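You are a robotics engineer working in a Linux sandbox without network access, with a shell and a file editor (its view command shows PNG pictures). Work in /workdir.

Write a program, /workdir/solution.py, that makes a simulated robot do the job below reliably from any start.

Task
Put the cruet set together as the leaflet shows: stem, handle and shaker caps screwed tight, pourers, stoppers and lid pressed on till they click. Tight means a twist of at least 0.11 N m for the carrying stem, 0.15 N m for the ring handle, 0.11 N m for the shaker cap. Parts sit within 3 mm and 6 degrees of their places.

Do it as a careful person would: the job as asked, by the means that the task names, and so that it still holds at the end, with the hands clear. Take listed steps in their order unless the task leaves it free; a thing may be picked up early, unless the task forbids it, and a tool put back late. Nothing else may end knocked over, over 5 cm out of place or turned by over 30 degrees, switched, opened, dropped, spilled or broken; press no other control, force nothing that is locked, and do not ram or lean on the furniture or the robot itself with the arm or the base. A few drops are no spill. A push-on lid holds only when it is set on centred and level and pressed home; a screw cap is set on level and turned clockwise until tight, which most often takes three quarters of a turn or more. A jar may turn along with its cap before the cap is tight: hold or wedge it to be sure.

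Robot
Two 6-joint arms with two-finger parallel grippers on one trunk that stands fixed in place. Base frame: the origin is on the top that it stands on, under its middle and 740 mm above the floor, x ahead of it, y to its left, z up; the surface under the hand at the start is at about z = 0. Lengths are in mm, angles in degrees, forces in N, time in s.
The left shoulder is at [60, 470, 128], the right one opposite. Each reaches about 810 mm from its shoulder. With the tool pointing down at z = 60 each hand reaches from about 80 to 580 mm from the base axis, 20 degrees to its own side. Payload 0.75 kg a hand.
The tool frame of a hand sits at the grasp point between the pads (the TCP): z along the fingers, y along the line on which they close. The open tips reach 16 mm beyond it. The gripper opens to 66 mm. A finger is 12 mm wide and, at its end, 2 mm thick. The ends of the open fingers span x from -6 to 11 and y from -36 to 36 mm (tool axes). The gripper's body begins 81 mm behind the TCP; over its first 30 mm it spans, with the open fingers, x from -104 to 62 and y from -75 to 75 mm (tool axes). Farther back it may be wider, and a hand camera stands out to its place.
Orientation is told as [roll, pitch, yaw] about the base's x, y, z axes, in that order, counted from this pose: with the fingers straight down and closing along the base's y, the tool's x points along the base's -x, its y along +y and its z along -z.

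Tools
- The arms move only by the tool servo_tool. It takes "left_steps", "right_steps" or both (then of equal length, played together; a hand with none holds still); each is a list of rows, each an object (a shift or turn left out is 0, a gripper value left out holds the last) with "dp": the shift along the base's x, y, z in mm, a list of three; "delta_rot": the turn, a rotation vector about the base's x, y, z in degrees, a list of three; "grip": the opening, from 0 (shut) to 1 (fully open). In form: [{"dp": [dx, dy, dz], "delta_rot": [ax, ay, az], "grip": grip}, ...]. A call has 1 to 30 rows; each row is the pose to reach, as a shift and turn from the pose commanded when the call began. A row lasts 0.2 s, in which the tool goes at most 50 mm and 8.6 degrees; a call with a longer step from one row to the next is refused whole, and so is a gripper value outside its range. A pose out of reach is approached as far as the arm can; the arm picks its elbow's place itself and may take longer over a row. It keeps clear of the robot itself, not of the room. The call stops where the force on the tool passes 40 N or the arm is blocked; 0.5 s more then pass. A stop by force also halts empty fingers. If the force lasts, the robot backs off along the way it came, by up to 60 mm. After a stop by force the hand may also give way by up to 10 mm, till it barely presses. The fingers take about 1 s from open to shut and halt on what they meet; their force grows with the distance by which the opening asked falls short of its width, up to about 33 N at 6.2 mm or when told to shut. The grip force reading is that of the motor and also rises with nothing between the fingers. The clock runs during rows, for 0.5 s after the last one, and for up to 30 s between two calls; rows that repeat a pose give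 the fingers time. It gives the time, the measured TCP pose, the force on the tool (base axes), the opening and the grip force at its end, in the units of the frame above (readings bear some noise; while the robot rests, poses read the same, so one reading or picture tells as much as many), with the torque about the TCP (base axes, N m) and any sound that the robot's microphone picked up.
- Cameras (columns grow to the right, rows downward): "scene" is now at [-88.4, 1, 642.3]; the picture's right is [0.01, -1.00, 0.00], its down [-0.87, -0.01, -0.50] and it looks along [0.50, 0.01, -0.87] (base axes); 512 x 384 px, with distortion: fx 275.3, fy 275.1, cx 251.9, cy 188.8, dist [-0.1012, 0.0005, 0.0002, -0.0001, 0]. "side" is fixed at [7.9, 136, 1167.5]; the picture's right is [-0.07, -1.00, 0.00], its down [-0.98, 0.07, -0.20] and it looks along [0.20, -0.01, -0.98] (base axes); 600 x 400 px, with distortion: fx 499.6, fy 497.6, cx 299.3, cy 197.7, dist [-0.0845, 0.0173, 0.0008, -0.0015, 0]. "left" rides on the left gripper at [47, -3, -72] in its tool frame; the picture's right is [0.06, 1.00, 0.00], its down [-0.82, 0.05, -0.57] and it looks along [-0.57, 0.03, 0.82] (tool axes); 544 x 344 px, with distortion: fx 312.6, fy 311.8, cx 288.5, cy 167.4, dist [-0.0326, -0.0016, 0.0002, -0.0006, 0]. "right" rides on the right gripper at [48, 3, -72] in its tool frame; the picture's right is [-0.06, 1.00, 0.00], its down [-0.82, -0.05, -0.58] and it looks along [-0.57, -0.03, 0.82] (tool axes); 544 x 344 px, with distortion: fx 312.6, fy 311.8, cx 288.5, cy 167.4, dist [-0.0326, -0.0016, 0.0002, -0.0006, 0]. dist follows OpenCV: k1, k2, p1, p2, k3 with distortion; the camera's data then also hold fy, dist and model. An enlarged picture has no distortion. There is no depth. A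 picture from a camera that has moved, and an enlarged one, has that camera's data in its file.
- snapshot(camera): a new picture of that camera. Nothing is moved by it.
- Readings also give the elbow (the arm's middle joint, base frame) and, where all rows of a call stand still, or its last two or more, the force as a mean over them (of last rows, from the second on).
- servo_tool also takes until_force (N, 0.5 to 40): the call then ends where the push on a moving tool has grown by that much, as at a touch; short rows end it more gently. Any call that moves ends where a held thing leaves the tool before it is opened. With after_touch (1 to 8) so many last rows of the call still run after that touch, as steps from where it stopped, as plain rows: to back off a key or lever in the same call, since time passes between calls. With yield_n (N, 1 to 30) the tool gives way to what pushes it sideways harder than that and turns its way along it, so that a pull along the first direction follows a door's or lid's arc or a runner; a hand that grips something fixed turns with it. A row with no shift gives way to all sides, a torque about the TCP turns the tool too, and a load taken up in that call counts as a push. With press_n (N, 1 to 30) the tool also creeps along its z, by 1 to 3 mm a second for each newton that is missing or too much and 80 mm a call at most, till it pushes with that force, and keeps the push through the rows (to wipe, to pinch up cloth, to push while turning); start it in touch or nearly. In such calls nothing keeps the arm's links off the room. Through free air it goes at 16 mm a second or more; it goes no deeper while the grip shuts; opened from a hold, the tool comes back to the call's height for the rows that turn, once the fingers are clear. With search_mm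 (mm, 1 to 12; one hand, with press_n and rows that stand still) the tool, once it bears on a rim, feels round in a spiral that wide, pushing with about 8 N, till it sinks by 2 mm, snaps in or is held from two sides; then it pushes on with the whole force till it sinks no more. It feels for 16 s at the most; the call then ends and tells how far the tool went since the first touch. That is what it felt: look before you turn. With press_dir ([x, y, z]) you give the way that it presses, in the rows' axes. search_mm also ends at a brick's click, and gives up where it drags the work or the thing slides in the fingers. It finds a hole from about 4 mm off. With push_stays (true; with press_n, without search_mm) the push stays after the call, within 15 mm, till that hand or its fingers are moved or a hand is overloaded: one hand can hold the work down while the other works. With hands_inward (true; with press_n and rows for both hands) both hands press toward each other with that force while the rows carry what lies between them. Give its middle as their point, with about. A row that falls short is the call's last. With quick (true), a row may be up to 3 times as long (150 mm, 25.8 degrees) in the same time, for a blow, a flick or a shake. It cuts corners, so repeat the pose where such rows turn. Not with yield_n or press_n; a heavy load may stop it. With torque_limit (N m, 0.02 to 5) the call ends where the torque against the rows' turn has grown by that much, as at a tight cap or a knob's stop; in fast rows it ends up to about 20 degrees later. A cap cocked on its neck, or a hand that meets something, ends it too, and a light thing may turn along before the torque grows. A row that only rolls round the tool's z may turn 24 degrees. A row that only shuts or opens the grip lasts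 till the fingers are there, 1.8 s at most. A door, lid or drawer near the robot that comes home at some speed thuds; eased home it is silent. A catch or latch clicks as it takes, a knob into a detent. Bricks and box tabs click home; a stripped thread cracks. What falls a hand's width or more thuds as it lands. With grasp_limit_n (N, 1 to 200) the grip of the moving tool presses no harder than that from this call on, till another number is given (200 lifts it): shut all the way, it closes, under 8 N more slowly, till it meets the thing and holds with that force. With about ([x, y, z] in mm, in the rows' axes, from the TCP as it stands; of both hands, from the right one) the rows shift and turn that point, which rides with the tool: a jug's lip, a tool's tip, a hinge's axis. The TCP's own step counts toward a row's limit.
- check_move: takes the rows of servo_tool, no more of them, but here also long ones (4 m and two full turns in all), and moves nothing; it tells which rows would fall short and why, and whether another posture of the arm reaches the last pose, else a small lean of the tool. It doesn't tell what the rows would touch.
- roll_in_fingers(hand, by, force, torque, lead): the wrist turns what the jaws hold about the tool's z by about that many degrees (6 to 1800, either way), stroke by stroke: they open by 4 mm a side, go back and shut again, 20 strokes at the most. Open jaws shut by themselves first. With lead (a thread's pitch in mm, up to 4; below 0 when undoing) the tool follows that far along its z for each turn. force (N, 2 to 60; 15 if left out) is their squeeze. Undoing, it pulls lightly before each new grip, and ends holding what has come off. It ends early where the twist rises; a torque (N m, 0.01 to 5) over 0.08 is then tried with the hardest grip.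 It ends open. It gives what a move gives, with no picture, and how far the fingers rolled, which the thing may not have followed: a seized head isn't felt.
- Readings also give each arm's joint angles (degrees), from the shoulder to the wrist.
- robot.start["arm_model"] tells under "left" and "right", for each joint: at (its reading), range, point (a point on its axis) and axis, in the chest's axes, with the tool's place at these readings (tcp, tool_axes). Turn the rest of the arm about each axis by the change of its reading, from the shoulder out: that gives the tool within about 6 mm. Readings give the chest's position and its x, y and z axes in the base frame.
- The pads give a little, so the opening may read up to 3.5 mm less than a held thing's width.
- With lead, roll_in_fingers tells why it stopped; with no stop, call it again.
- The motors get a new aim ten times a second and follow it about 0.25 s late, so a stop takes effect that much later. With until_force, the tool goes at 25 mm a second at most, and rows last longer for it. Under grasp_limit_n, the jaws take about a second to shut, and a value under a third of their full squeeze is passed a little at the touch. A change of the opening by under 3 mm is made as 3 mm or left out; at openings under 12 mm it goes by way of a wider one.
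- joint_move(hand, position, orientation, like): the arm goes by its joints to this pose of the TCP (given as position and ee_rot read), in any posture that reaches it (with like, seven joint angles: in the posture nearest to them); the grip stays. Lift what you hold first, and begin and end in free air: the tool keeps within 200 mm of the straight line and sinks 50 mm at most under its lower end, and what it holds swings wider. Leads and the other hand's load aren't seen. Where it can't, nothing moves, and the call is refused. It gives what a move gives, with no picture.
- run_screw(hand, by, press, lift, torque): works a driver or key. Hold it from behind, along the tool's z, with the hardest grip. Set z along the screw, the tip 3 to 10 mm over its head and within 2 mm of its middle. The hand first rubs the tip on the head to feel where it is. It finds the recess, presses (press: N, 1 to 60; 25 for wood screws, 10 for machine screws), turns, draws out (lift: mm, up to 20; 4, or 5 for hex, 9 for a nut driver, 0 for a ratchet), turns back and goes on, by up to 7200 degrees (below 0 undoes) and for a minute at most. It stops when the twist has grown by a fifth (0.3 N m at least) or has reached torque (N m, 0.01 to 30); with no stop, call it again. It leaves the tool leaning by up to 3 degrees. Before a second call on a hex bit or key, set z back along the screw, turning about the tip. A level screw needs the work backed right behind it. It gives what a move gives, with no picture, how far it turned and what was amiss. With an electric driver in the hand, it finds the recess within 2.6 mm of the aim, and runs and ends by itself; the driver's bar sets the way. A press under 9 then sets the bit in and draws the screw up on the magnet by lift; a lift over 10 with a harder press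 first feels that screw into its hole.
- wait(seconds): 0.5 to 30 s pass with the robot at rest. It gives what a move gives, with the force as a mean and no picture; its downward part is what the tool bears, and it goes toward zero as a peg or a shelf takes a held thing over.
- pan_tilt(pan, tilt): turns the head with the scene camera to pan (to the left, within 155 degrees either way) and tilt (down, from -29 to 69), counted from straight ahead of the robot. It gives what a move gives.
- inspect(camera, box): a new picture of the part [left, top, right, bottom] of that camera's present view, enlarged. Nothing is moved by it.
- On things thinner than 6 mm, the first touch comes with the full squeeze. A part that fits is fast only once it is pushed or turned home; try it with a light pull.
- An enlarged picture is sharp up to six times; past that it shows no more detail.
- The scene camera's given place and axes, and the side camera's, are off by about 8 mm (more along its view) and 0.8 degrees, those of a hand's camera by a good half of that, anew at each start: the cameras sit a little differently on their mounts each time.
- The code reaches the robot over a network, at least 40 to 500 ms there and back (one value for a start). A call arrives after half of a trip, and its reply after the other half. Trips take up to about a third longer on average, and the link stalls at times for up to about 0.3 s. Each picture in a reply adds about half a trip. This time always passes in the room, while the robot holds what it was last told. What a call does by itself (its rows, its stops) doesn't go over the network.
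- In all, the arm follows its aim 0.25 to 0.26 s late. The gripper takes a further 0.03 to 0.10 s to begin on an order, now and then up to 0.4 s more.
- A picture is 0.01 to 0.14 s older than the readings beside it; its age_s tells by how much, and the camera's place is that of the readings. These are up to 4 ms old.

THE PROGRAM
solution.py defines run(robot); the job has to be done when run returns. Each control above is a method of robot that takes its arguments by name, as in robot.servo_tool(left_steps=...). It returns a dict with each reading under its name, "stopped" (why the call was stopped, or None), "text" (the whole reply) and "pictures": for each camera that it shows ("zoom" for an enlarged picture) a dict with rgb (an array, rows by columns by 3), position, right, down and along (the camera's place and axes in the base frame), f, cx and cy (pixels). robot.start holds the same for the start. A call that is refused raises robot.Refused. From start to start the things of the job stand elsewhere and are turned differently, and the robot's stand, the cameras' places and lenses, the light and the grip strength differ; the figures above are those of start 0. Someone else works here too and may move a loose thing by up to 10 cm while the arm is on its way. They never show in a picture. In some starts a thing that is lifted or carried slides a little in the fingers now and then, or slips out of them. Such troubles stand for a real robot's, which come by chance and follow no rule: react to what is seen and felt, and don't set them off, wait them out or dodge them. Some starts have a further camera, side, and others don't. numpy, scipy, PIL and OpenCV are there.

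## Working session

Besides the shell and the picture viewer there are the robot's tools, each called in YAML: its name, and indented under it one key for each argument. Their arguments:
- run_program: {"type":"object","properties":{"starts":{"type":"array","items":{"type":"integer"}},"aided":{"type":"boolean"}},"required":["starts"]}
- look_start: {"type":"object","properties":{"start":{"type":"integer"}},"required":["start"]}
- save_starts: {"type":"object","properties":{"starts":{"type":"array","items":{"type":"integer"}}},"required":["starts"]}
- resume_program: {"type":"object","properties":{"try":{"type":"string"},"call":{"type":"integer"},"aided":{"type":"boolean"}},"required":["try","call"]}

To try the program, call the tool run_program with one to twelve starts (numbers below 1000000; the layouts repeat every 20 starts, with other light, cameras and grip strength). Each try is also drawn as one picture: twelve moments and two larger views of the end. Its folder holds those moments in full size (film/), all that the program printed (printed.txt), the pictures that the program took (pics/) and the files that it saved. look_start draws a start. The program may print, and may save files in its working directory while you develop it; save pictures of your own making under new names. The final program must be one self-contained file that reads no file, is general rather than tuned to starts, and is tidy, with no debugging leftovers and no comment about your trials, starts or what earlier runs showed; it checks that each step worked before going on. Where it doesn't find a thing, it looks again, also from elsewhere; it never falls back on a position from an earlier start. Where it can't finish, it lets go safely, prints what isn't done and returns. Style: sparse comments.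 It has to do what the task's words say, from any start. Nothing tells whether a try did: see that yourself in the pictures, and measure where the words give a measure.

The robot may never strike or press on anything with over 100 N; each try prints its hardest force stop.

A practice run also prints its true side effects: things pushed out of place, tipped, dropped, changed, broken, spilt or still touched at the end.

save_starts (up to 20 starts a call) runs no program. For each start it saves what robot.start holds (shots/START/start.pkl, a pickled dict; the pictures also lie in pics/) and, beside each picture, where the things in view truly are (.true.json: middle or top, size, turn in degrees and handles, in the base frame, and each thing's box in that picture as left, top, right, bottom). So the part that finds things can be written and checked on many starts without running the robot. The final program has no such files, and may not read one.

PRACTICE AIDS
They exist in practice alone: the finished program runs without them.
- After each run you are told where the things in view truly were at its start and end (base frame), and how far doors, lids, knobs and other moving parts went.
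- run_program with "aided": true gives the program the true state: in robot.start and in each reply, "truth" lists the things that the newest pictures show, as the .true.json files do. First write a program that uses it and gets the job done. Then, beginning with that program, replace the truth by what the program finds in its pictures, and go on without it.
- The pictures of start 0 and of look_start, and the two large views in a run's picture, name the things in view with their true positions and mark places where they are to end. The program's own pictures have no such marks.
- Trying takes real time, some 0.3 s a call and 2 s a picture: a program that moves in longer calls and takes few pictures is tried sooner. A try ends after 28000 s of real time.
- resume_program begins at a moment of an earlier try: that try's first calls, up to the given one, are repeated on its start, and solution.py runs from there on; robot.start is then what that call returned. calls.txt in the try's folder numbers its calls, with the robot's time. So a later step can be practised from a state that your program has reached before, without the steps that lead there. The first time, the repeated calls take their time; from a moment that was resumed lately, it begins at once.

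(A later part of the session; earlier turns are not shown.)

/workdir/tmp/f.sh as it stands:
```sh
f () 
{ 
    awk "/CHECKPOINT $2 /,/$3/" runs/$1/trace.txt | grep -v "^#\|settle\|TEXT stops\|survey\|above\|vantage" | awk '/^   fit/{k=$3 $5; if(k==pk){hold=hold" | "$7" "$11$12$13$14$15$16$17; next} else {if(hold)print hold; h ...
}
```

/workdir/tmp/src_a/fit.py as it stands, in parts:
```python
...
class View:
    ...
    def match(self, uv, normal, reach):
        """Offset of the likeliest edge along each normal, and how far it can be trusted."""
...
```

```bash
cd /workdir && python3 - <<'E'
import re,glob,collections
import numpy as np
R=collections.defaultdict(list)
for f in sorted(glob.glob('/workdir/runs/02[3-8]*/trace.txt')+glob.glob('/workdir/runs/030*/trace.txt')):
    L=open(f).read().split('\n'); part=None
    for i,l in enumerate(L):
        m=re.match(r'CHOOSE (.*?) (left|right)',l)
        if m: part=m[1]
        if l.startswith('   vantage') and part:
            fits=[x for x in L[max(0,i-3):i] if x.startswith('   fit')]
            if len(fits)==3 and L[i-4].startswith('#') and int(re.search(r'n=(\d+)',L[i-4])[1])>7:
                o=[]
                for x,h in zip(fits,(0,.03,.05)):
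                    m=re.search(r'share (\S+) n \d+ moved \[(.*?)\]',x); o.append((float(m[1])-h,np.array(re.findall(r'-?\d+\.\d*',m[2]),float)))
                s,mv=max(o,key=lambda t:t[0]); R[part].append((f.split('/')[-2],s,mv))
for p,v in R.items():
    big=[(r,round(s,2),mv[:3].tolist()) for r,s,mv in v if np.linalg.norm(mv[:3])>2.5]
    print(p,len(v),len(big),big[:5])
E
```

```text
stem 49 4 [('027_start259', 0.64, [-0.7, 2.5, 0.3]), ('028_start260', 0.5, [-2.7, 8.5, -2.9]), ('028_start263', 0.09, [2.4, -0.6, 0.6]), ('028_start266', 0.31, [1.2, -1.6, 1.7])]
oil cruet 35 1 [('030_start333', 0.73, [2.5, 0.9, 0.4])]
vinegar cruet 34 0 []
oil pourer 40 1 [('027_start257', 0.69, [-0.0, 0.0, -3.4])]
vinegar pourer 33 2 [('027_start254', 0.76, [-0.2, 0.3, -3.1]), ('030_start307', 0.79, [0.0, 0.2, -3.5])]
oil stopper 60 0 []
vinegar stopper 31 0 []
salt shaker 35 2 [('030_start335', 0.57, [1.6, 3.4, -0.1]), ('030_start338', 0.77, [2.3, -0.3, -2.5])]
pepper shaker 47 5 [('027_start247', 0.69, [1.0, 0.3, -4.7]), ('030_start332', 0.59, [3.9, -0.4, -3.6]), ('030_start339', 0.38, [-0.7, 0.4, 3.8]), ('030_start339', 0.35, [-2.0, -1.8, 0.8]), ('030_start339', 0.38, [-10.8, 2.2, 4.0])]
salt cap 29 1 [('027_start245', 0.88, [0.2, 0.0, -2.7])]
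pepper cap 27 0 []
pot 32 1 [('027_start259', 0.76, [5.7, -0.6, 1.3])]
lid 119 0 []
ring 21 0 []
```

```bash
cd /workdir && . tmp/f.sh; f 030_start339 pepper_shaker 'CHECKPOINT salt_cap' 190 | awk '/slipped/{p=1} p' | grep -v "options\|seek pepper cap" | head -90
```

```text
SETBACK the pepper shaker has slipped out of the fingers
   seek pepper shaker 0.39 (array([ 279.6, -255.3,    3.9]), array([0., 0., 1.])) <pepper shaker 297,-262 z4-38 y-79 t90 err [-17.4   6.7  13.9]>
   seek pepper shaker 0.51 (array([ 262.1, -266.4,   22.8]), array([1. , 0.1, 0. ])) <pepper shaker 297,-262 z4-38 y-79 t90 err [-4.2 -0.   1.9]>
SURVEY call 600 t 1088.9 cpu 5.2 unknown [] off []
CHOOSE pepper shaker right 15.4 21.5 85 [ 307.2 -260.    35.2    8.1    0.     4.8]  (array([ 290.1, -252.7,   21. ]), array([-1. , -0.2,  0. ]))
   fit 171 SHAKER call 603 share 0.95 n 98 moved [-9.5 -4.5 -3.  -0.3 -0.  -2. ] at [ 313.5 -259.2   18. ]
   found [  51.4    7.2   -4.8    0.2    0.  -176.6] <pepper shaker 297,-262 z4-38 y-79 t90 err [-13.9  -3.4  -2.9]>
CHOOSE pepper shaker right 7.4 7.4 58 [ 266.1 -268.9   29.4   11.5    0.   -32. ]  False
   fit 172 SHAKER call 605 share 0.63 n 265 moved [ 1.3  1.9  1.5  0.6 -0.2 -0.2] at [ 314.8 -257.3   19.5]
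   found [ 1.3  1.9  1.5  0.1 -0.3 -0.2] <pepper shaker 297,-262 z4-38 y-79 t90 err [-12.6  -1.4  -1.6]>
   fit 173 SHAKER call 611 share 0.42 n 266 moved [ 0.5  0.5 -0.4 -0.4  0.4  0.6] at [ 315.5 -256.2   19.6] | 0.42 [0.50.5-0.4-0.40.40.6] | 0.43 [-0.0.5-0.5-0.20.80.6]at
   fit 176 SHAKER call 613 share 0.39 n 266 moved [-0.2 -0.2 -0.1  0.1  0.2 -0.2] at [ 314.6 -259.7   45.7] | 0.39 [-0.2-0.2-0.10.10.2-0.2]at | 0.39 [-0.2-0.2-0.20.10.3-0.2]at
   fit 179 SHAKER call 615 share 0.35 n 250 moved [ 0.  -0.  -0.5  0.  -0.1 -0. ] at [ 223.  -123.7   58.3] | 0.35 [0.-0.-0.50.-0.1-0. | 0.37 [-0.30.10.30.42.20.1]at
   fit 182 BLOCK call 616 share 0.87 n 132 moved [-1.8  1.2  0.1  0.3 -0.1  0.2] at [266.  -63.8   0.1]
   aim [0. 0. 0.] [0. 0. 0.] [ 221.  -122.4   12.7]
   peck -24.0 [1.7 0.9 8.6] mouth 22.0
   fit 183 SHAKER call 625 share 0.36 n 252 moved [ 0.3 -0.2  0.2 -0.2 -0.4  0.1] at [ 223.3 -124.7   44.9] | 0.36 [0.2-0.2-0.7-0.1-0.0.1] | 0.38 [-0.80.30.20.72.90.1]at
   aim [-1.  -0.4  0. ] [1.  0.4 0. ] [ 221.  -122.4   12.7]
   peck -5.0 [ 0.6  1.7 20.5] mouth 22.0
   fit 186 SHAKER call 632 share 0.37 n 253 moved [-0.2  0.1 -0.4  0.2  0.2 -0. ] at [ 220.1 -123.8   45.7] | 0.38 [-0.10.10.20.2-0.1-0.1]at | 0.38 [-0.10.10.10.2-0.-0.]
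   aim [-0.6 -1.1  0. ] [0.8 0.9 0. ] [ 221.  -122.4   12.7]
   peck -7.5 [ 1.   1.8 20. ] mouth 22.0
   fit 189 SHAKER call 640 share 0.36 n 254 moved [-0.7  0.2 -0.3  0.2  0.9 -0. ] at [ 222.1 -124.4   58.4] | 0.35 [-0.60.21.1-0.10.30.1]at | 0.37 [-1.10.30.40.73.30.]
   fit 192 BLOCK call 641 share 0.82 n 129 moved [ 0.   0.3  0.2  0.3 -0.1 -0. ] at [266.  -63.6   0.2]
   aim [-0.4 -1.9  0. ] [0.7 1.2 0. ] [ 221.  -122.1   12.8]
   peck -7.5 [ 0.7  0.7 19.5] mouth 22.0
   fit 193 SHAKER call 649 share 0.35 n 250 moved [ 0.7 -0.3  0.2 -0.3 -0.8 -0.1] at [ 222.1 -126.2   45.4] | 0.35 [-0.10.30.30.30.-0.2]at | 0.38 [-0.50.31.0.82.40.1]at
   aim [ 0.3 -1.3  0. ] [0.7 1.1 0. ] [ 221.  -122.1   12.8]
   peck -7.5 [ 0.9  0.4 19.7] mouth 22.0
   fit 196 SHAKER call 657 share 0.36 n 252 moved [ 0.7 -0.2  0.6 -0.3 -0.8  0.1] at [ 223.4 -125.3   44.3] | 0.35 [0.4-0.1-0.6-0.-0.1-0. | 0.38 [-0.50.30.80.72.50.1]at
   aim [-2.  -1.5  0. ] [0.7 1.  0. ] [ 221.  -122.1   12.8]
   peck -7.5 [ 0.4  0.7 19.9] mouth 22.0
   fit 199 SHAKER call 665 share 0.35 n 251 moved [ 0.3 -0.2  1.  -0.4 -0.6  0.1] at [ 219.4 -126.6   56.8] | 0.36 [-0.1-0.10.1-0.10.10.] | 0.35 [-0.1-0.10.2-0.10.10.]
   fit 202 BLOCK call 666 share 0.91 n 125 moved [ 0.2 -0.2  0.3  0.5  0.4  0.2] at [266.2 -63.8   0.3]
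   aim [-0.2 -0.2  0. ] [0.7 0.9 0. ] [ 221.4 -122.6   13.2]
   peck -24.0 [0.7 1.4 7.4] mouth 22.0
   fit 203 SHAKER call 675 share 0.36 n 251 moved [ 0.4 -0.1  0.7 -0.2 -0.6 -0. ] at [ 223.  -124.8   46.4] | 0.34 [0.2-0.1-0.1-0.-0.10. | 0.38 [-0.70.30.90.72.80.1]at
   aim [ 1.3 -1.2  0. ] [0.7 1.  0. ] [ 221.4 -122.6   13.2]
   peck -24.0 [0.7 2.7 6.8] mouth 22.0
   fit 206 SHAKER call 685 share 0.37 n 247 moved [-1.7 -0.9  0.4 -0.9  2.2  0.1] at [ 222.8 -125.4   47.3] | 0.34 [-0.7-0.81.8-1.0.50.7]at | 0.37 [-2.2-0.61.5-0.34.50.3]at
   aim [ 1.5 -1.6  0. ] [0.5 1.1 0. ] [ 221.4 -122.6   13.2]
   peck -24.0 [ 2.2  2.6 17.8] mouth 22.0
   fit 209 SHAKER call 693 share 0.33 n 247 moved [ 1.5  0.3  0.6  0.3 -2.  -0.3] at [ 225.6 -126.3   58.1] | 0.35 [0.80.3-0.60.4-0.7-0.3] | 0.33 [1.50.20.70.2-2.-0.3]
   fit 212 BLOCK call 694 share 0.85 n 125 moved [-0.1  0.1  0.3  0.4  0.4  0. ] at [266.1 -63.9   0.3]
   aim [ 1.3 -1.7  0. ] [0.7 1.2 0. ] [ 221.4 -122.6   13.1]
   peck -24.0 [ 2.1  2.5 17.6] mouth 22.0
   fit 213 SHAKER call 703 share 0.34 n 245 moved [ 0.9  0.1  0.3  0.1 -1.1 -0.4] at [ 224.2 -125.7   45.4] | 0.34 [0.80.2-0.50.4-0.6-0.3] | 0.37 [0.20.51.40.81.4-0.2]
   aim [ 0.7 -2.6  0. ] [0.8 1.3 0. ] [ 221.4 -122.6   13.1]
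   peck -24.0 [ 2.5  3.3 17.2] mouth 22.0
   fit 216 SHAKER call 711 share 0.35 n 243 moved [-1.   0.2  0.5  0.2  1.4 -0.2] at [ 222.1 -125.3   47.4] | 0.34 [-0.40.12.2-0.20.0.1]at | 0.38 [-1.60.51.90.83.60.1]at
   aim [-1.7 -1.5  0. ] [0.9 1.5 0. ] [ 221.4 -122.6   13.1]
   peck -24.0 [11.8 -0.5 11.9] mouth 22.0
   fit 219 SHAKER call 720 share 0.19 n 244 moved [-1.2 -0.8  1.3 -1.1  1.6  0.9] at [ 219.7 -127.1   58.6] | 0.21 [-2.-0.15.4-1.70.41.] | 0.23 [-5.81.85.0.74.50.5]at
   fit 222 BLOCK call 721 share 0.90 n 132 moved [-1.1 -0.3  0.3  0.5  0.3 -0.2] at [265.1 -64.3   0.3]
   aim [-1.3 -2.3  0. ] [1.1 1.3 0. ] [ 220.2 -122.9   13. ]
   peck -2.5 [ 1.4  1.6 24.9] mouth 22.0
   fit 223 SHAKER call 727 share 0.20 n 244 moved [-1.2 -0.7  1.4 -0.9  1.5  0.6] at [ 218.  -127.3   46.4] | 0.21 [-1.9-0.14.7-1.70.41.] | 0.23 [-6.1.85.10.74.60.4]at
   aim [-2.4 -2.6  0. ] [1.1 1.3 0. ] [ 220.2 -122.9   13. ]
   peck -2.5 [ 1.   0.6 25.3] mouth 22.0
   fit 226 SHAKER call 732 share 0.37 n 240 moved [-9.1  3.   3.8  3.8 12.6  0.2] at [ 209.3 -124.    47.9] | 0.22 [-2.0.5.3-1.50.30.9]at | 0.22 [-2.10.5.2-1.50.50.6]at
SETBACK the pepper shaker has shifted too far in the fingers
SURVEY call 741 t 1336.4 cpu 2.7 unknown [] off [('pepper shaker', '<pepper shaker 259,-538 z187-253 y-110 t131 err [-8.7 -2.2  2.1]>')]
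   fit 229 SHAKER call 742 share 0.41 n 211 moved [-0.3 -0.  -0.1 -0.   0.  -0. ] at [ 272.  -548.   202.8] | 0.41 [-0.3-0.-0.1-0.0.-0.] | 0.42 [-0.3-0.10.5-0.7-2.-0.1]at
   fit 232 SHAKER call 743 share 0.41 n 211 moved [-0.  0. -0.  0.  0.  0.] at [ 272.  -548.2  203.3] | 0.41 [-0.0.-0.0.0.0.]at | 0.42 [0.1-0.0.7-1.1-2.90.
   fit 235 SHAKER call 745 share 0.39 n 222 moved [ 0.3  0.1  0.2  0.  -0.  -0.1] at [ 330.1 -251.7   52.5] | 0.39 [0.30.10.20.-0.-0.1] | 0.39 [-0.5-0.10.20.2-0.70.1]at
SETBACK the pepper shaker cannot be brought to its place as it is held
SURVEY call 758 t 1367.9 cpu 2.6 unknown [] off [('pepper shaker', '<pepper shaker 310,-258 z4-38 y-77 t90 err [-12.3  -3.8   0.4]>')]
CHOOSE pepper shaker right 18.4 18.4 53 [ 280.  -265.5   32.4   11.9    0.   -36.3]  False
   fit 238 SHAKER call 761 share 0.68 n 221 moved [-0.4  1.5 -1.3  0.  -0.3 -0.3] at [ 327.5 -253.    19.7]
   found [-0.6  2.4 -1.3  0.2 -0.9  1.4] <pepper shaker 310,-258 z4-38 y-77 t90 err [-12.7  -2.1  -1.4]>
   fit 239 SHAKER call 767 share 0.43 n 291 moved [ 0.8  0.3 -0.4 -0.2  0.5  0.1] at [ 328.4 -251.3   19.8] | 0.43 [0.80.3-0.4-0.20.50.1] | 0.44 [0.70.3-0.6-0.20.80.
   fit 242 SHAKER call 769 share 0.40 n 295 moved [-0.6 -0.2  0.2 -0.   0.1  0. ] at [ 326.3 -253.1   46.8] | 0.40 [-0.6-0.20.2-0.0.10.] | 0.39 [-0.6-0.20.1-0.0.20.]
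   fit 245 SHAKER call 771 share 0.40 n 266 moved [ 0.4  0.  -0.7 -0.  -0.2 -0. ] at [ 220.7 -123.6   57.6] | 0.40 [0.40.-0.7-0.-0.2-0. | 0.40 [0.4-0.-0.4-0.1-0.5-0.1]
   fit 248 BLOCK call 772 share 0.93 n 103 moved [-1.8  1.   0.3  0.5  0.3  0.4] at [265.2 -64.3   0.3]
   aim [0. 0. 0.] [0. 0. 0.] [ 220.3 -122.9   13. ]
   peck -24.0 [1.5 0.9 8.1] mouth 22.0
   fit 249 SHAKER call 783 share 0.36 n 267 moved [-0.4  0.1  0.5  0.1  0.4  0.1] at [ 220.3 -124.8   46. ] | 0.36 [-0.2-0.0.60.10.1-0.1]at | 0.37 [-0.40.20.60.40.20.]
   aim [-0.8 -0.7  0. ] [0.6 0.5 0. ] [ 220.3 -122.9   13. ]
   peck -5.0 [ 1.  -0.5 20.5] mouth 22.0
   fit 252 SHAKER call 789 share 0.37 n 264 moved [-0.2  0.1  0.1  0.1  0.3  0. ] at [ 220.  -126.6   44.5] | 0.37 [-0.20.10.2-0.0.20.] | 0.37 [-0.20.20.20.40.1-0.]
   aim [-1.1  0.3  0. ] [0.6 0.2 0. ] [ 220.3 -122.9   13. ]
   peck -5.0 [ 0.9  0.9 21.1] mouth 22.0
   fit 255 SHAKER call 797 share 0.40 n 264 moved [-0.1 -0.3 -0.1 -0.4  0.1  0. ] at [ 219.9 -124.    57.4] | 0.39 [-0.1-0.3-0.1-0.20.10.2]at | 0.40 [-0.1-0.3-0.2-0.30.10.]
   fit 258 BLOCK call 798 share 0.91 n 98 moved [ 0.1 -0.   0.2  0.4  0.2 -0.1] at [265.4 -64.4   0.2]
   aim [ 0.8 -0.8  0. ] [0.7 0.3 0. ] [ 220.4 -123.    12.9]
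   peck -5.0 [ 0.9  0.5 21. ] mouth 22.0
   fit 259 SHAKER call 805 share 0.36 n 264 moved [ 0.2  0.1  0.   0.2 -0.2 -0.2] at [ 222.2 -125.2   44.9] | 0.36 [0.20.-0.10.1-0.1-0.1] | 0.35 [0.3-0.1-0.5-0.-0.2-0.1]
   aim [-2.2 -0.3  0. ] [0.7 0.3 0. ] [ 220.4 -123.    12.9]
   peck -5.0 [ 0.1  0.7 21.2] mouth 22.0
   fit 262 SHAKER call 813 share 0.38 n 264 moved [ 0.1  0.2 -0.1  0.3 -0.1 -0. ] at [ 218.5 -124.4   45.9] | 0.37 [0.20.1-0.20.2-0.1-0.1] | 0.37 [0.20.2-0.10.3-0.1-0.
```

```bash
cd /workdir && python3 showfit.py 030_start339 tmp/a.png 3 0.75 171 172 173; . tmp/f.sh; f 030_start339 pepper_shaker 'CHECKPOINT salt_cap' 170 | awk '/slipped/{p=1} p' | grep "options\|SETB\|CHOOSE\|found\|placed"; f 030_start335 salt_shaker 'END' 170 | awk '/slipped/{p=1} p' | grep "options\|SETB\|CHOOSE\|found\|placed\|seek salt"
```

```text
SETBACK the pepper shaker has slipped out of the fingers
CHOOSE pepper shaker right 15.4 21.5 85 [ 307.2 -260.    35.2    8.1    0.     4.8]  (array([ 290.1, -252.7,   21. ]), array([-1. , -0.2,  0. ]))
   options [(0.95, -166), (0.87, 16), (0.87, 8), (0.51, 0), (0.4, 97), (0.4, -5)]
   found [  51.4    7.2   -4.8    0.2    0.  -176.6] <pepper shaker 297,-262 z4-38 y-79 t90 err [-13.9  -3.4  -2.9]>
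CHOOSE pepper shaker right 7.4 7.4 58 [ 266.1 -268.9   29.4   11.5    0.   -32. ]  False
   options [(0.63, -168), (0.58, -166), (0.45, 16), (0.39, 177), (0.38, -150), (0.31, 0)]
   found [ 1.3  1.9  1.5  0.1 -0.3 -0.2] <pepper shaker 297,-262 z4-38 y-79 t90 err [-12.6  -1.4  -1.6]>
SETBACK the pepper shaker has shifted too far in the fingers
SETBACK the pepper shaker cannot be brought to its place as it is held
CHOOSE pepper shaker right 18.4 18.4 53 [ 280.  -265.5   32.4   11.9    0.   -36.3]  False
   options [(0.68, -166), (0.63, -168), (0.47, 16), (0.33, -150), (0.32, 177), (0.3, 97)]
   found [-0.6  2.4 -1.3  0.2 -0.9  1.4] <pepper shaker 310,-258 z4-38 y-77 t90 err [-12.7  -2.1  -1.4]>
SETBACK the pepper shaker does not go into its place
SETBACK the pepper shaker has shifted too far in the fingers
SETBACK the pepper shaker cannot be brought to its place as it is held
CHOOSE pepper shaker right 26.0 26.0 33 [108.3 -21.7  25.6 107.6   0.  -56.4]  False
   options [(0.77, 1), (0.66, 1), (0.62, 1), (0.51, -150), (0.47, 113), (0.46, 0)]
   found [  7.6 -30.1 -14.8 -84.8 -28.4   1.5] <pepper shaker 102,9 z0-34 y20 t90 err [ -2.  -10.8  16.2]>
CHOOSE pepper shaker right 9.4 9.4 30 [102.5  -8.8  55.2 -70.5   0.   30. ]  False
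   options [(0.55, -70), (0.49, 113), (0.27, 1), (0.26, 1), (0.26, 1), (0.23, 97)]
   found [-9.8 30.  18.  85.7 31.2  0.7] <pepper shaker 102,9 z0-34 y20 t90 err [-0.9 -9.8  2.5]>
CHOOSE pepper shaker right 23.8 23.8 63 [107.8 -18.7  29.5 -69.5   0.   28.2]  False
   options [(0.79, 113), (0.61, -70), (0.59, -70), (0.33, 16), (0.26, 97), (0.26, -54)]
   found [  17.4  -47.4   -3.9   -1.3    3.5 -179.9] <pepper shaker 102,9 z0-34 y20 t90 err [-5.3  0.9 -0.1]>
CHOOSE pepper shaker left 46.9 59.2 33 [ 89.2  29.9  25.4 -69.5   0.  -55.8]  (array([100.,   0.,   0.]), array([0., 0., 1.]))
   options [(0.74, 113), (0.66, 1), (0.63, 1), (0.61, 110), (0.53, 97), (0.52, -70)]
   found [-1.7 -3.2  4.3 -1.6 -0.6 -1.3] <pepper shaker 102,9 z0-34 y20 t90 err [-6.2 -2.1  3.3]>
CHOOSE pepper shaker right 9.1 9.1 25 [105.1   4.2  53.6  40.    0.   25. ]  False
   options [(0.75, 1), (0.75, 1), (0.59, 1), (0.59, 1), (0.54, 1), (0.53, 1)]
   found [ -0.5  -2.2   0.9   0.    0.  179.8] <pepper shaker 104,-1 z0-62 y39 t0 err [-4.5 -1.2  0.9]>
CHOOSE pepper shaker right 4.9 4.9 20 [103.1  -6.5  55.1 -50.2   0.   20. ]  False
   options [(0.8, 1), (0.8, 1), (0.64, 1), (0.63, 1), (0.57, 1), (0.57, 1)]
   found [ 0.2  0.9  0.5  0.   0.  -0.3] <pepper shaker 104,-1 z0-62 y39 t0 err [-4.3 -0.3  1.5]>
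   placed pepper shaker 0.74 [ 0.3 -0.8 -0.3] <pepper shaker 224,-122 z13-75 y-102 t0 err [-3.9 -1.2 -0.3]> <block 269,-64 z0-46 y-102 t0 err [-3.8 -0.4 -0. ]>
SETBACK the salt shaker has slipped out of the fingers
   seek salt shaker 0.39 (array([498.1, 168. ,  -0.1]), array([-0., -0.,  1.])) <salt shaker 256,398 z4-55 y-90 t77 err [ 242.1 -230.     1.9]>
   seek salt shaker 0.35 (array([233.1, 361.6,  20.2]), array([0.7, 0.7, 0. ])) <salt shaker 256,398 z4-55 y-90 t77 err [ -2.1 -13.4  -8.4]>
   seek salt shaker 0.24 (array([319.9, 344.1,   4. ]), array([ 0., -0.,  1.])) <salt shaker 256,398 z4-55 y-90 t77 err [ 63.9 -53.9   6. ]>
   seek salt shaker 0.32 (array([320.5, 174.7,   5.2]), array([0.2, 0.2, 1. ])) <salt shaker 256,398 z4-55 y-90 t77 err [  70.7 -216.5    5.8]>
   seek salt shaker 0.24 (array([ 219.8, -302.7,   -0. ]), array([0., 0., 1.])) <salt shaker 256,398 z4-55 y-90 t77 err [ -36.2 -700.7    2. ]>
   seek salt shaker 0.29 (array([ 183.6, -212.7,   17.1]), array([ 0.1,  1. , -0. ])) <salt shaker 256,398 z4-55 y-90 t77 err [ -68.8 -580.   -12. ]>
   seek salt shaker 0.2 (array([406.4,  67.1,  13.1]), array([ 0., -0.,  1.])) <salt shaker 256,398 z4-55 y-90 t77 err [ 150.4 -330.9   15.1]>
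   seek salt shaker 0.31 (array([169.6,  67.3,  18.2]), array([ 0.9, -0.3, -0. ])) <salt shaker 256,398 z4-55 y-90 t77 err [ -57.1 -341.   -11.4]>
   seek salt shaker 0.29 (array([ 231. , -103.1,    4. ]), array([-0., -0.,  1.])) <salt shaker 256,398 z4-55 y-90 t77 err [ -25.  -501.1    6. ]>
   seek salt shaker 0.39 (array([ 275.9, -106.1,   19.8]), array([-1. ,  0.1, -0. ])) <salt shaker 256,398 z4-55 y-90 t77 err [ -10.9 -500.7   -9.3]>
   seek salt shaker 0.36 (array([208.7, 383.8,   4. ]), array([-0.,  0.,  1.])) <salt shaker 256,398 z4-55 y-90 t77 err [-47.3 -14.2   6. ]>
   seek salt shaker 0.45 (array([268.4, 411.1,  14.9]), array([-0.5, -0.9,  0. ])) <salt shaker 256,398 z4-55 y-90 t77 err [ -3.3 -13.6 -12.9]>
CHOOSE salt shaker left 19.1 24.3 53 [243.7 369.   27.5  59.6   0.  -34.9]  (array([280., 360.,   4.]), array([0., 0., 1.]))
   options [(0.31, -118), (0.26, 1), (0.26, 1), (0.26, -120), (0.25, -37), (0.24, 1)]
SETBACK the salt shaker is not where it was seen
   seek salt shaker 0.42 (array([498.3, 167.2,  -0.1]), array([-0., -0.,  1.])) <salt shaker 256,398 z4-55 y-90 t77 err [ 242.3 -230.8    1.9]>
   seek salt shaker 0.35 (array([233.1, 360.4,  20.8]), array([0.7, 0.8, 0. ])) <salt shaker 256,398 z4-55 y-90 t77 err [ -2.6 -14.2  -7.9]>
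   seek salt shaker 0.23 (array([320.3, 344.9,   4. ]), array([0., 0., 1.])) <salt shaker 256,398 z4-55 y-90 t77 err [ 64.3 -53.1   6. ]>
   seek salt shaker 0.35 (array([319.4, 186.1,   4.1]), array([0.3, 0. , 1. ])) <salt shaker 256,398 z4-55 y-90 t77 err [  72.8 -211.5    4.6]>
   seek salt shaker 0.27 (array([ 227.8, -206.7,    3.8]), array([ 0., -0.,  1.])) <salt shaker 256,398 z4-55 y-90 t77 err [ -28.2 -604.7    5.8]>
   seek salt shaker 0.36 (array([ 178.5, -208.6,   17.2]), array([-0.1, -1. ,  0. ])) <salt shaker 256,398 z4-55 y-90 t77 err [ -81.  -637.4  -11.8]>
   seek salt shaker 0.2 (array([406.2,  67.1,  13.1]), array([ 0., -0.,  1.])) <salt shaker 256,398 z4-55 y-90 t77 err [ 150.2 -330.9   15.1]>
   seek salt shaker 0.2 (array([344.4, 168.4,  16.6]), array([-0.9,  0.3,  0. ])) <salt shaker 256,398 z4-55 y-90 t77 err [  59.1 -219.2  -12.3]>
   seek salt shaker 0.27 (array([ 230.8, -103.3,    4. ]), array([-0.,  0.,  1.])) <salt shaker 256,398 z4-55 y-90 t77 err [ -25.2 -501.3    6. ]>
   seek salt shaker 0.37 (array([ 224.5, -147.7,   20.7]), array([0.1, 1. , 0. ])) <salt shaker 256,398 z4-55 y-90 t77 err [ -28.1 -514.9   -8.3]>
   seek salt shaker 0.32 (array([252.8, 388.3,   3.9]), array([-0., -0.,  1.])) <salt shaker 256,398 z4-55 y-90 t77 err [-3.2 -9.7  5.9]>
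   seek salt shaker 0.47 (array([268.6, 411.4,  14.9]), array([-0.5, -0.9,  0. ])) <salt shaker 256,398 z4-55 y-90 t77 err [ -2.8 -13.5 -13. ]>
CHOOSE salt shaker left 24.1 34.2 53 [244.3 369.   27.5  60.1   0.  -35. ]  (array([280., 360.,   4.]), array([0., 0., 1.]))
   options [(0.32, -118), (0.29, -120), (0.28, 1), (0.27, 1), (0.25, 1), (0.24, 65)]
SETBACK the salt shaker is not where it was seen
   seek salt shaker 0.42 (array([498.1, 167.3,  -0.1]), array([-0., -0.,  1.])) <salt shaker 256,398 z4-55 y-90 t77 err [ 242.1 -230.7    1.9]>
   seek salt shaker 0.28 (array([298.8, 334.6,   4.1]), array([0., 0., 1.])) <salt shaker 256,398 z4-55 y-90 t77 err [ 42.8 -63.4   6.1]>
   seek salt shaker 0.29 (array([224.9, 225.4,   4.1]), array([ 0., -0.,  1.])) <salt shaker 256,398 z4-55 y-90 t77 err [ -31.1 -172.6    6.1]>
   seek salt shaker 0.38 (array([324.4, 174.7,   4.5]), array([0.2, 0.2, 1. ])) <salt shaker 256,398 z4-55 y-90 t77 err [  73.5 -216.1    5.2]>
   seek salt shaker 0.27 (array([ 186.4, -184. ,    0.1]), array([ 0., -0.,  1.])) <salt shaker 256,398 z4-55 y-90 t77 err [ -69.6 -582.     2.1]>
   seek salt shaker 0.34 (array([ 178.9, -204.3,   17.4]), array([-0.1, -1. , -0. ])) <salt shaker 256,398 z4-55 y-90 t77 err [ -80.6 -633.1  -11.6]>
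   seek salt shaker 0.2 (array([406. ,  66.9,  13.1]), array([ 0., -0.,  1.])) <salt shaker 256,398 z4-55 y-90 t77 err [ 150.1 -331.1   15.1]>
   seek salt shaker 0.25 (array([335. , 172.2,  18. ]), array([-0.9,  0.3, -0. ])) <salt shaker 256,398 z4-55 y-90 t77 err [  49.7 -215.5  -11.2]>
   seek salt shaker 0.27 (array([ 232.3, -104.7,    4. ]), array([0., 0., 1.])) <salt shaker 256,398 z4-55 y-90 t77 err [ -23.7 -502.7    6. ]>
   seek salt shaker 0.38 (array([231.5, -87. ,  20.8]), array([-0.1, -1. ,  0. ])) <salt shaker 256,398 z4-55 y-90 t77 err [ -28.1 -515.8   -8.2]>
   seek salt shaker 0.33 (array([209.5, 387.7,   4. ]), array([-0., -0.,  1.])) <salt shaker 256,398 z4-55 y-90 t77 err [-46.5 -10.4   6. ]>
   seek salt shaker 0.34 (array([382.3, 414.2,  20.3]), array([ 0., -1.,  0.])) <salt shaker 256,398 z4-55 y-90 t77 err [126.4 -14.8  -8. ]>
   seek salt shaker 0.2 (array([ 292.4, -550.8,   -0. ]), array([-0.,  0.,  1.])) <salt shaker 256,398 z4-55 y-90 t77 err [  36.4 -948.8    2. ]>
   seek salt shaker 0.2 (array([ 292.4, -550.8,   -0. ]), array([-0.,  0.,  1.])) <salt shaker 256,398 z4-55 y-90 t77 err [  36.4 -948.8    2. ]>
   seek salt shaker 0.28 (array([232.2, 184. ,  -0. ]), array([ 0., -0.,  1.])) <salt shaker 256,398 z4-55 y-90 t77 err [ -23.8 -214.     2. ]>
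   seek salt shaker 0.34 (array([206.7, 184.3,  18. ]), array([ 1., -0.,  0.])) <salt shaker 256,398 z4-55 y-90 t77 err [ -18.3 -213.7  -10.9]>
   seek salt shaker 0.37 (array([ 259.9, -309.1,   -0. ]), array([-0.,  0.,  1.])) <salt shaker 256,398 z4-55 y-90 t77 err [   3.9 -707.1    2. ]>
   seek salt shaker 0.36 (array([ 258.2, -289.9,   16.8]), array([-0.2, -1. ,  0. ])) <salt shaker 256,398 z4-55 y-90 t77 err [  -3.4 -718.4  -12. ]>
   seek salt shaker 0.17 (array([238. ,   0.5,  -0. ]), array([-0., -0.,  1.])) <salt shaker 256,398 z4-55 y-90 t77 err [ -18.  -397.5    2. ]>
   seek salt shaker 0.22 (array([ 88.6, -56. ,  17.4]), array([-0.7,  0.7,  0. ])) <salt shaker 256,398 z4-55 y-90 t77 err [-188.  -430.8  -11.6]>
   seek salt shaker 0.28 (array([ 220. , -104.1,    4. ]), array([ 0., -0.,  1.])) <salt shaker 256,398 z4-55 y-90 t77 err [ -36.  -502.2    6. ]>
   seek salt shaker 0.26 (array([228.9, -26.7,  15.6]), array([ 0.2, -1. , -0. ])) <salt shaker 256,398 z4-55 y-90 t77 err [ -20.4 -455.   -13.5]>
   seek salt shaker 0.36 (array([209.9, 391.7,   4. ]), array([0., 0., 1.])) <salt shaker 256,398 z4-55 y-90 t77 err [-46.   -6.3   6. ]>
   seek salt shaker 0.33 (array([ 75. , 368.5,  15.2]), array([-0. , -1. ,  0.1])) <salt shaker 256,398 z4-55 y-90 t77 err [-181.1  -60.4  -11.1]>
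   seek salt shaker 0.21 (array([ 165.7, -542.3,    0. ]), array([ 0., -0.,  1.])) <salt shaker 256,398 z4-55 y-90 t77 err [ -90.3 -940.3    2. ]>
   seek salt shaker 0.35 (array([  43.2, -368.4,   13.9]), array([0. , 1. , 0.1])) <salt shaker 256,398 z4-55 y-90 t77 err [-212.6 -735.4  -12.7]>
   seek salt shaker 0.31 (array([508.6, 247.7,   0.1]), array([0., 0., 1.])) <salt shaker 256,398 z4-55 y-90 t77 err [ 252.6 -150.2    2.1]>
   seek salt shaker 0.29 (array([522.3, 263.3,   6.5]), array([-0.3, -0.1,  0.9])) <salt shaker 256,398 z4-55 y-90 t77 err [ 257.7 -139.3    6.9]>
   seek salt shaker 0.28 (array([ 427.8, -295.4,    4. ]), array([-0., -0.,  1.])) <salt shaker 256,398 z4-55 y-90 t77 err [ 171.8 -693.4    6. ]>
   seek salt shaker 0.37 (array([ 383.7, -324.8,   17.1]), array([-1. ,  0.1,  0. ])) <salt shaker 256,398 z4-55 y-90 t77 err [  96.9 -719.4  -11.9]>
   seek salt shaker 0.19 (array([376.7, 160. ,  -0. ]), array([-0., -0.,  1.])) <salt shaker 256,398 z4-55 y-90 t77 err [ 120.7 -238.     2. ]>
   seek salt shaker 0.2 (array([391.5, 136.3,  18.9]), array([ 0.4,  0.9, -0. ])) <salt shaker 256,398 z4-55 y-90 t77 err [ 147.6 -233.2  -10.2]>
   seek salt shaker 0.23 (array([ 332.5, -119. ,    4. ]), array([0., 0., 1.])) <salt shaker 256,398 z4-55 y-90 t77 err [  76.5 -517.     6. ]>
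   seek salt shaker 0.4 (array([ 362.5, -119.3,   21.3]), array([-1. ,  0.1, -0. ])) <salt shaker 256,398 z4-55 y-90 t77 err [  75.7 -513.9   -7.7]>
   seek salt shaker 0.29 (array([517.9, 440.9,   0. ]), array([-0.,  0.,  1.])) <salt shaker 256,398 z4-55 y-90 t77 err [261.9  42.9   2. ]>
   seek salt shaker 0.37 (array([441.6, 353.5,  19.2]), array([ 0.,  1., -0.])) <salt shaker 256,398 z4-55 y-90 t77 err [185.6 -13.5 -10.4]>
   seek salt shaker 0.24 (array([ 399.9, -550.6,    0. ]), array([-0., -0.,  1.])) <salt shaker 256,398 z4-55 y-90 t77 err [ 143.9 -948.6    2. ]>
   seek salt shaker 0.24 (array([ 359.4, -543.3,    6.6]), array([-0. , -0.3,  1. ])) <salt shaker 256,398 z4-55 y-90 t77 err [ 103.2 -950.9    7.1]>
SETBACK the salt shaker is not to be found
   seek salt shaker 0.41 (array([498.4, 167.2,  -0.1]), array([-0., -0.,  1.])) <salt shaker 256,398 z4-55 y-90 t77 err [ 242.4 -230.8    1.9]>
   seek salt shaker 0.35 (array([232.4, 360.6,  20.9]), array([0.7, 0.7, 0. ])) <salt shaker 256,398 z4-55 y-90 t77 err [ -2.9 -14.3  -8. ]>
   seek salt shaker 0.29 (array([226.2, 226. ,   4. ]), array([-0., -0.,  1.])) <salt shaker 256,398 z4-55 y-90 t77 err [ -29.9 -172.     6. ]>
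   seek salt shaker 0.33 (array([323.2, 174.7,   5.3]), array([0.2, 0.2, 1. ])) <salt shaker 256,398 z4-55 y-90 t77 err [  72.9 -216.5    6. ]>
   seek salt shaker 0.24 (array([ 223.5, -303.2,   -0. ]), array([-0.,  0.,  1.])) <salt shaker 256,398 z4-55 y-90 t77 err [ -32.5 -701.2    2. ]>
   seek salt shaker 0.29 (array([ 238.3, -348.8,   16.7]), array([ 0.2,  1. , -0. ])) <salt shaker 256,398 z4-55 y-90 t77 err [ -11.7 -716.4  -13.3]>
   seek salt shaker 0.2 (array([406.2,  67.1,  13.1]), array([ 0., -0.,  1.])) <salt shaker 256,398 z4-55 y-90 t77 err [ 150.2 -330.9   15.1]>
   seek salt shaker 0.24 (array([339.2, 172.2,  17.4]), array([-0.9,  0.3, -0. ])) <salt shaker 256,398 z4-55 y-90 t77 err [  53.9 -215.6  -11.6]>
   seek salt shaker 0.25 (array([ 230.7, -103.1,    4. ]), array([-0.,  0.,  1.])) <salt shaker 256,398 z4-55 y-90 t77 err [ -25.3 -501.1    6. ]>
   seek salt shaker 0.39 (array([ 275.9, -104.2,   19.9]), array([-1. ,  0.1,  0. ])) <salt shaker 256,398 z4-55 y-90 t77 err [ -10.9 -498.7   -9. ]>
   seek salt shaker 0.37 (array([209.8, 388.2,   4. ]), array([ 0., -0.,  1.])) <salt shaker 256,398 z4-55 y-90 t77 err [-46.2  -9.9   6. ]>
   seek salt shaker 0.37 (array([236.2, 358.5,  22.3]), array([ 0.5,  0.9, -0. ])) <salt shaker 256,398 z4-55 y-90 t77 err [ -4.2 -12.7  -7.5]>
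   seek salt shaker 0.21 (array([ 192.8, -295.5,    0.1]), array([-0.,  0.,  1.])) <salt shaker 256,398 z4-55 y-90 t77 err [ -63.2 -693.5    2.1]>
   seek salt shaker 0.19 (array([ 291.7, -549.3,   -0. ]), array([0., 0., 1.])) <salt shaker 256,398 z4-55 y-90 t77 err [  35.7 -947.3    2. ]>
   seek salt shaker 0.27 (array([209.3, 224.9,   4. ]), array([0., 0., 1.])) <salt shaker 256,398 z4-55 y-90 t77 err [ -46.7 -173.     6. ]>
   seek salt shaker 0.38 (array([208.9, 183.8,  18.8]), array([1., 0., 0.])) <salt shaker 256,398 z4-55 y-90 t77 err [ -16.2 -213.3  -10.1]>
   seek salt shaker 0.39 (array([ 264.8, -309.9,    0. ]), array([-0., -0.,  1.])) <salt shaker 256,398 z4-55 y-90 t77 err [   8.8 -707.9    2. ]>
   seek salt shaker 0.33 (array([ 247.3, -352.6,   17.9]), array([ 0.1,  1. , -0. ])) <salt shaker 256,398 z4-55 y-90 t77 err [  -5.2 -719.8  -11.9]>
   seek salt shaker 0.15 (array([238.7,   0.3,   0. ]), array([ 0., -0.,  1.])) <salt shaker 256,398 z4-55 y-90 t77 err [ -17.3 -397.7    2. ]>
   seek salt shaker 0.21 (array([ 97.7, -47.6,  17.1]), array([-0.7,  0.7, -0. ])) <salt shaker 256,398 z4-55 y-90 t77 err [-181.4 -424.9  -12. ]>
   seek salt shaker 0.28 (array([222.2, -99.9,   4. ]), array([0., 0., 1.])) <salt shaker 256,398 z4-55 y-90 t77 err [ -33.8 -497.9    6. ]>
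   seek salt shaker 0.24 (array([ 216.3, -139.5,   19.5]), array([0.2, 1. , 0. ])) <salt shaker 256,398 z4-55 y-90 t77 err [ -33.9 -507.1   -9.4]>
   seek salt shaker 0.47 (array([243.1, 388. ,   4. ]), array([-0.,  0.,  1.])) <salt shaker 256,398 z4-55 y-90 t77 err [-12.9 -10.    6. ]>
   seek salt shaker 0.38 (array([216.6, 396.4,  20.6]), array([-0., -1.,  0.])) <salt shaker 256,398 z4-55 y-90 t77 err [-39.5 -32.6  -8.2]>
   seek salt shaker 0.22 (array([ 165. , -540.5,   -0. ]), array([ 0., -0.,  1.])) <salt shaker 256,398 z4-55 y-90 t77 err [ -91.  -938.5    2. ]>
   seek salt shaker 0.31 (array([  85.8, -368.3,   13.5]), array([-0. ,  1. ,  0.1])) <salt shaker 256,398 z4-55 y-90 t77 err [-170.3 -735.4  -12.8]>
   seek salt shaker 0.25 (array([434.8, 229.6,   4. ]), array([0., 0., 1.])) <salt shaker 256,398 z4-55 y-90 t77 err [ 178.8 -168.4    6. ]>
   seek salt shaker 0.33 (array([522.2, 266.2,   4.5]), array([-0.3, -0.2,  0.9])) <salt shaker 256,398 z4-55 y-90 t77 err [ 258.3 -137.6    5. ]>
   seek salt shaker 0.27 (array([ 427.4, -295.3,    4. ]), array([ 0., -0.,  1.])) <salt shaker 256,398 z4-55 y-90 t77 err [ 171.4 -693.4    6. ]>
   seek salt shaker 0.39 (array([ 383.1, -324.9,   17. ]), array([-1. ,  0.1, -0. ])) <salt shaker 256,398 z4-55 y-90 t77 err [  96.3 -719.4  -12. ]>
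   seek salt shaker 0.2 (array([440.3,  51.9,  35. ]), array([0., 0., 1.])) <salt shaker 256,398 z4-55 y-90 t77 err [ 184.3 -346.1   37. ]>
   seek salt shaker 0.19 (array([406.9, 130.4,  17.6]), array([ 0.4,  0.9, -0. ])) <salt shaker 256,398 z4-55 y-90 t77 err [ 162.4 -238.8  -11.8]>
   seek salt shaker 0.24 (array([ 335. , -119.3,    4. ]), array([0., 0., 1.])) <salt shaker 256,398 z4-55 y-90 t77 err [  79.  -517.3    6. ]>
   seek salt shaker 0.41 (array([ 363. , -119.4,   21.1]), array([-1. ,  0.1,  0. ])) <salt shaker 256,398 z4-55 y-90 t77 err [  76.2 -514.    -7.8]>
CHOOSE salt shaker left 64.9 64.9 53 [ 311.7 -113.8   30.2  173.7    0.    37. ]  False
   options [(0.27, -5), (0.24, 177), (0.23, 174), (0.18, -102), (0.18, 81), (0.15, 1)]
SETBACK the salt shaker is not where it was seen
   seek salt shaker 0.42 (array([498.2, 167.3,  -0.1]), array([-0., -0.,  1.])) <salt shaker 256,398 z4-55 y-90 t77 err [ 242.2 -230.7    1.9]>
   seek salt shaker 0.34 (array([232.2, 361.2,  20.8]), array([0.7, 0.7, 0. ])) <salt shaker 256,398 z4-55 y-90 t77 err [ -2.9 -13.9  -7.9]>
   seek salt shaker 0.27 (array([223.2, 225.4,   4. ]), array([-0.,  0.,  1.])) <salt shaker 256,398 z4-55 y-90 t77 err [ -32.8 -172.6    6. ]>
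   seek salt shaker 0.34 (array([214.5, 226.5,   9.1]), array([0.3, 0. , 1. ])) <salt shaker 256,398 z4-55 y-90 t77 err [ -32.4 -171.3    9.7]>
   seek salt shaker 0.28 (array([ 227.8, -206.8,    3.9]), array([-0.,  0.,  1.])) <salt shaker 256,398 z4-55 y-90 t77 err [ -28.2 -604.8    5.9]>
   seek salt shaker 0.32 (array([ 261.9, -352.9,   18.8]), array([ 0.1,  1. , -0.1])) <salt shaker 256,398 z4-55 y-90 t77 err [   9.5 -720.2  -12.5]>
   seek salt shaker 0.19 (array([405.9,  67.3,  13.1]), array([ 0., -0.,  1.])) <salt shaker 256,398 z4-55 y-90 t77 err [ 149.9 -330.7   15.1]>
   seek salt shaker 0.28 (array([181.6, 102.1,  17.5]), array([ 0.9, -0.3, -0. ])) <salt shaker 256,398 z4-55 y-90 t77 err [ -45.2 -306.   -11.8]>
   seek salt shaker 0.26 (array([ 230.9, -103.4,    4. ]), array([-0.,  0.,  1.])) <salt shaker 256,398 z4-55 y-90 t77 err [ -25.1 -501.3    6. ]>
   seek salt shaker 0.37 (array([236. , -88.5,  22. ]), array([-0.2, -1. ,  0. ])) <salt shaker 256,398 z4-55 y-90 t77 err [ -27.5 -516.6   -7. ]>
   seek salt shaker 0.32 (array([252.5, 388.1,   3.9]), array([-0., -0.,  1.])) <salt shaker 256,398 z4-55 y-90 t77 err [-3.5 -9.9  5.9]>
   seek salt shaker 0.47 (array([268.3, 411.1,  14.6]), array([-0.5, -0.9,  0. ])) <salt shaker 256,398 z4-55 y-90 t77 err [ -3.  -13.8 -13.1]>
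CHOOSE salt shaker left 28.7 28.7 53 [ 242.9  366.6   25.7 -119.6    0.    34.8]  False
   options [(0.52, -120), (0.52, -118), (0.31, 145), (0.29, 65), (0.25, -37), (0.23, 1)]
   found [ 2.5  1.9  1.6  4.3 -2.5 -1.4] <salt shaker 256,398 z4-55 y-90 t77 err [ -1.2 -11.5 -14.2]>
SETBACK the salt shaker has shifted too far in the fingers
SETBACK the salt shaker does not get down to the table
SETBACK the left arm finds no free way
```

View /workdir/tmp/a.png

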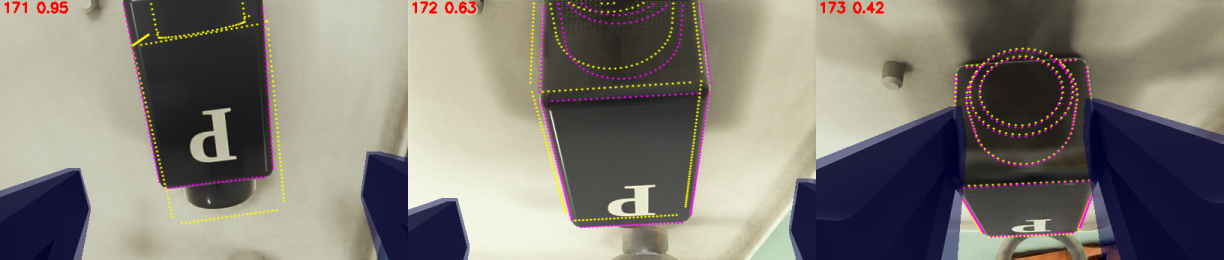

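```bash
cd /workdir && python3 - <<'E'
import re,glob,collections
import numpy as np
R=collections.defaultdict(list)
for f in sorted(glob.glob('/workdir/runs/02[6-8]*/trace.txt')+glob.glob('/workdir/runs/030*/trace.txt')):
    for l in open(f):
        m=re.match(r'   seated (.*?) pecks (\d+) \[.*?\] \[(.*?)\]',l)
        if m: R[m[1]].append(float(re.findall(r'-?\d+\.\d*',m[3])[2]))
for p,v in R.items(): v=np.sort(v); print(f'{p:16s}',len(v),v[:3],np.median(v),v[-5:])
E
grep -n "def stance\|def frame_of\|def state_of\|def strain" -A9 src/kin.py | head -70
```

```text
stem             50 [-3.2  0.   0.5] 3.95 [4.6 4.7 4.8 5.7 7.1]
oil cruet        45 [0.2 0.2 0.3] 0.9 [1.7 1.8 2.6 2.7 4.1]
vinegar cruet    45 [-0.4  0.4  0.5] 1.0 [1.5 1.6 1.7 1.7 2.4]
oil pourer       43 [-0.4 -0.4 -0.2] 0.5 [1.2 1.2 1.5 2.2 3.3]
vinegar pourer   40 [-0.8 -0.6 -0.5] 0.0 [1.  1.1 1.3 1.6 2.1]
oil stopper      40 [-1.2 -0.5 -0.5] 0.55 [1.5 1.6 1.6 1.6 2.3]
vinegar stopper  40 [-0.4 -0.2 -0.1] 0.4 [1.1 1.3 1.3 1.4 1.5]
salt shaker      39 [-0.1  0.   0. ] 0.6 [1.2 1.4 1.5 1.5 2.1]
pepper shaker    38 [-0.8 -0.7 -0.7] 0.0 [0.4 0.5 0.6 1.3 1.7]
salt cap         37 [3.7 3.7 3.7] 4.3 [4.9 5.1 5.2 5.2 5.9]
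pepper cap       36 [1.2 4.4 4.4] 5.65 [6.2 6.3 6.3 6.3 6.5]
pot              36 [-1.  -0.1 -0. ] 0.95 [1.5 1.5 1.6 1.9 1.9]
lid              33 [0.7 0.8 0.8] 1.4 [1.8 1.9 2.  2.  2. ]
ring             29 [2.9 3.2 3.3] 3.8 [4.4 4.5 4.6 4.9 5.3]
75:def stance(T):
76-    """0 for a frame that stands upright, 1 for one on its side, 2 for one upside down."""
77-    return round(angle(T[:3, 2], Z) / 90)
78-
79-
80-def step_pose(T, x):
81-    return frame(T[:3, 3] + x[:3], turn(x[3:]) @ T[:3, :3])
82-
83-
84-def pose_gap(T, U):
--
88:def state_of(T):
89-    """A tool frame as position, yaw, bank of the closing axis and lean about that axis."""
90-    return np.r_[T[:3, 3], Rotation.from_matrix(T[:3, :3] @ DOWN).as_euler('ZXY', degrees=True)]
91-
92-
93:def frame_of(state):
94-    return frame(state[:3], turn(state[3] * Z) @ turn(state[4] * X) @ turn(state[5] * Y) @ DOWN)
95-
96-
97-def shoulder(hand):
98-    return np.array([60.0, 470.0 * SIDE[hand], 128.0])
99-
100-
101-def links(hand, q):
102-    """Elbow, wrist and tool frame for the six joint angles."""
--
139:def strain(hand, T):
140-    """How awkward a tool frame is for the arm; infinite where it is out of reach."""
141-    q, d = ik(hand, T), np.linalg.norm(span(hand, T))
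142-    spare = np.minimum(q - JOINT_RANGE[0], JOINT_RANGE[1] - q).min()
143-    over = np.array([(d - 550) / 30, (40 - q[4]) / 15, (q[4] - 105) / 12, (abs(q[3]) - 90) / 50,
144-                     (abs(q[5]) - 110) / 50, (q[2] - 140) / 15, (4.5 - spare) / 1.5, (130 - outreach(q)) / 20])
145-    return float(np.sum(np.maximum(over, 0) ** 2)) if spare >= 0 else np.inf
146-
147-
148-def read_pose(reply, hand):
```

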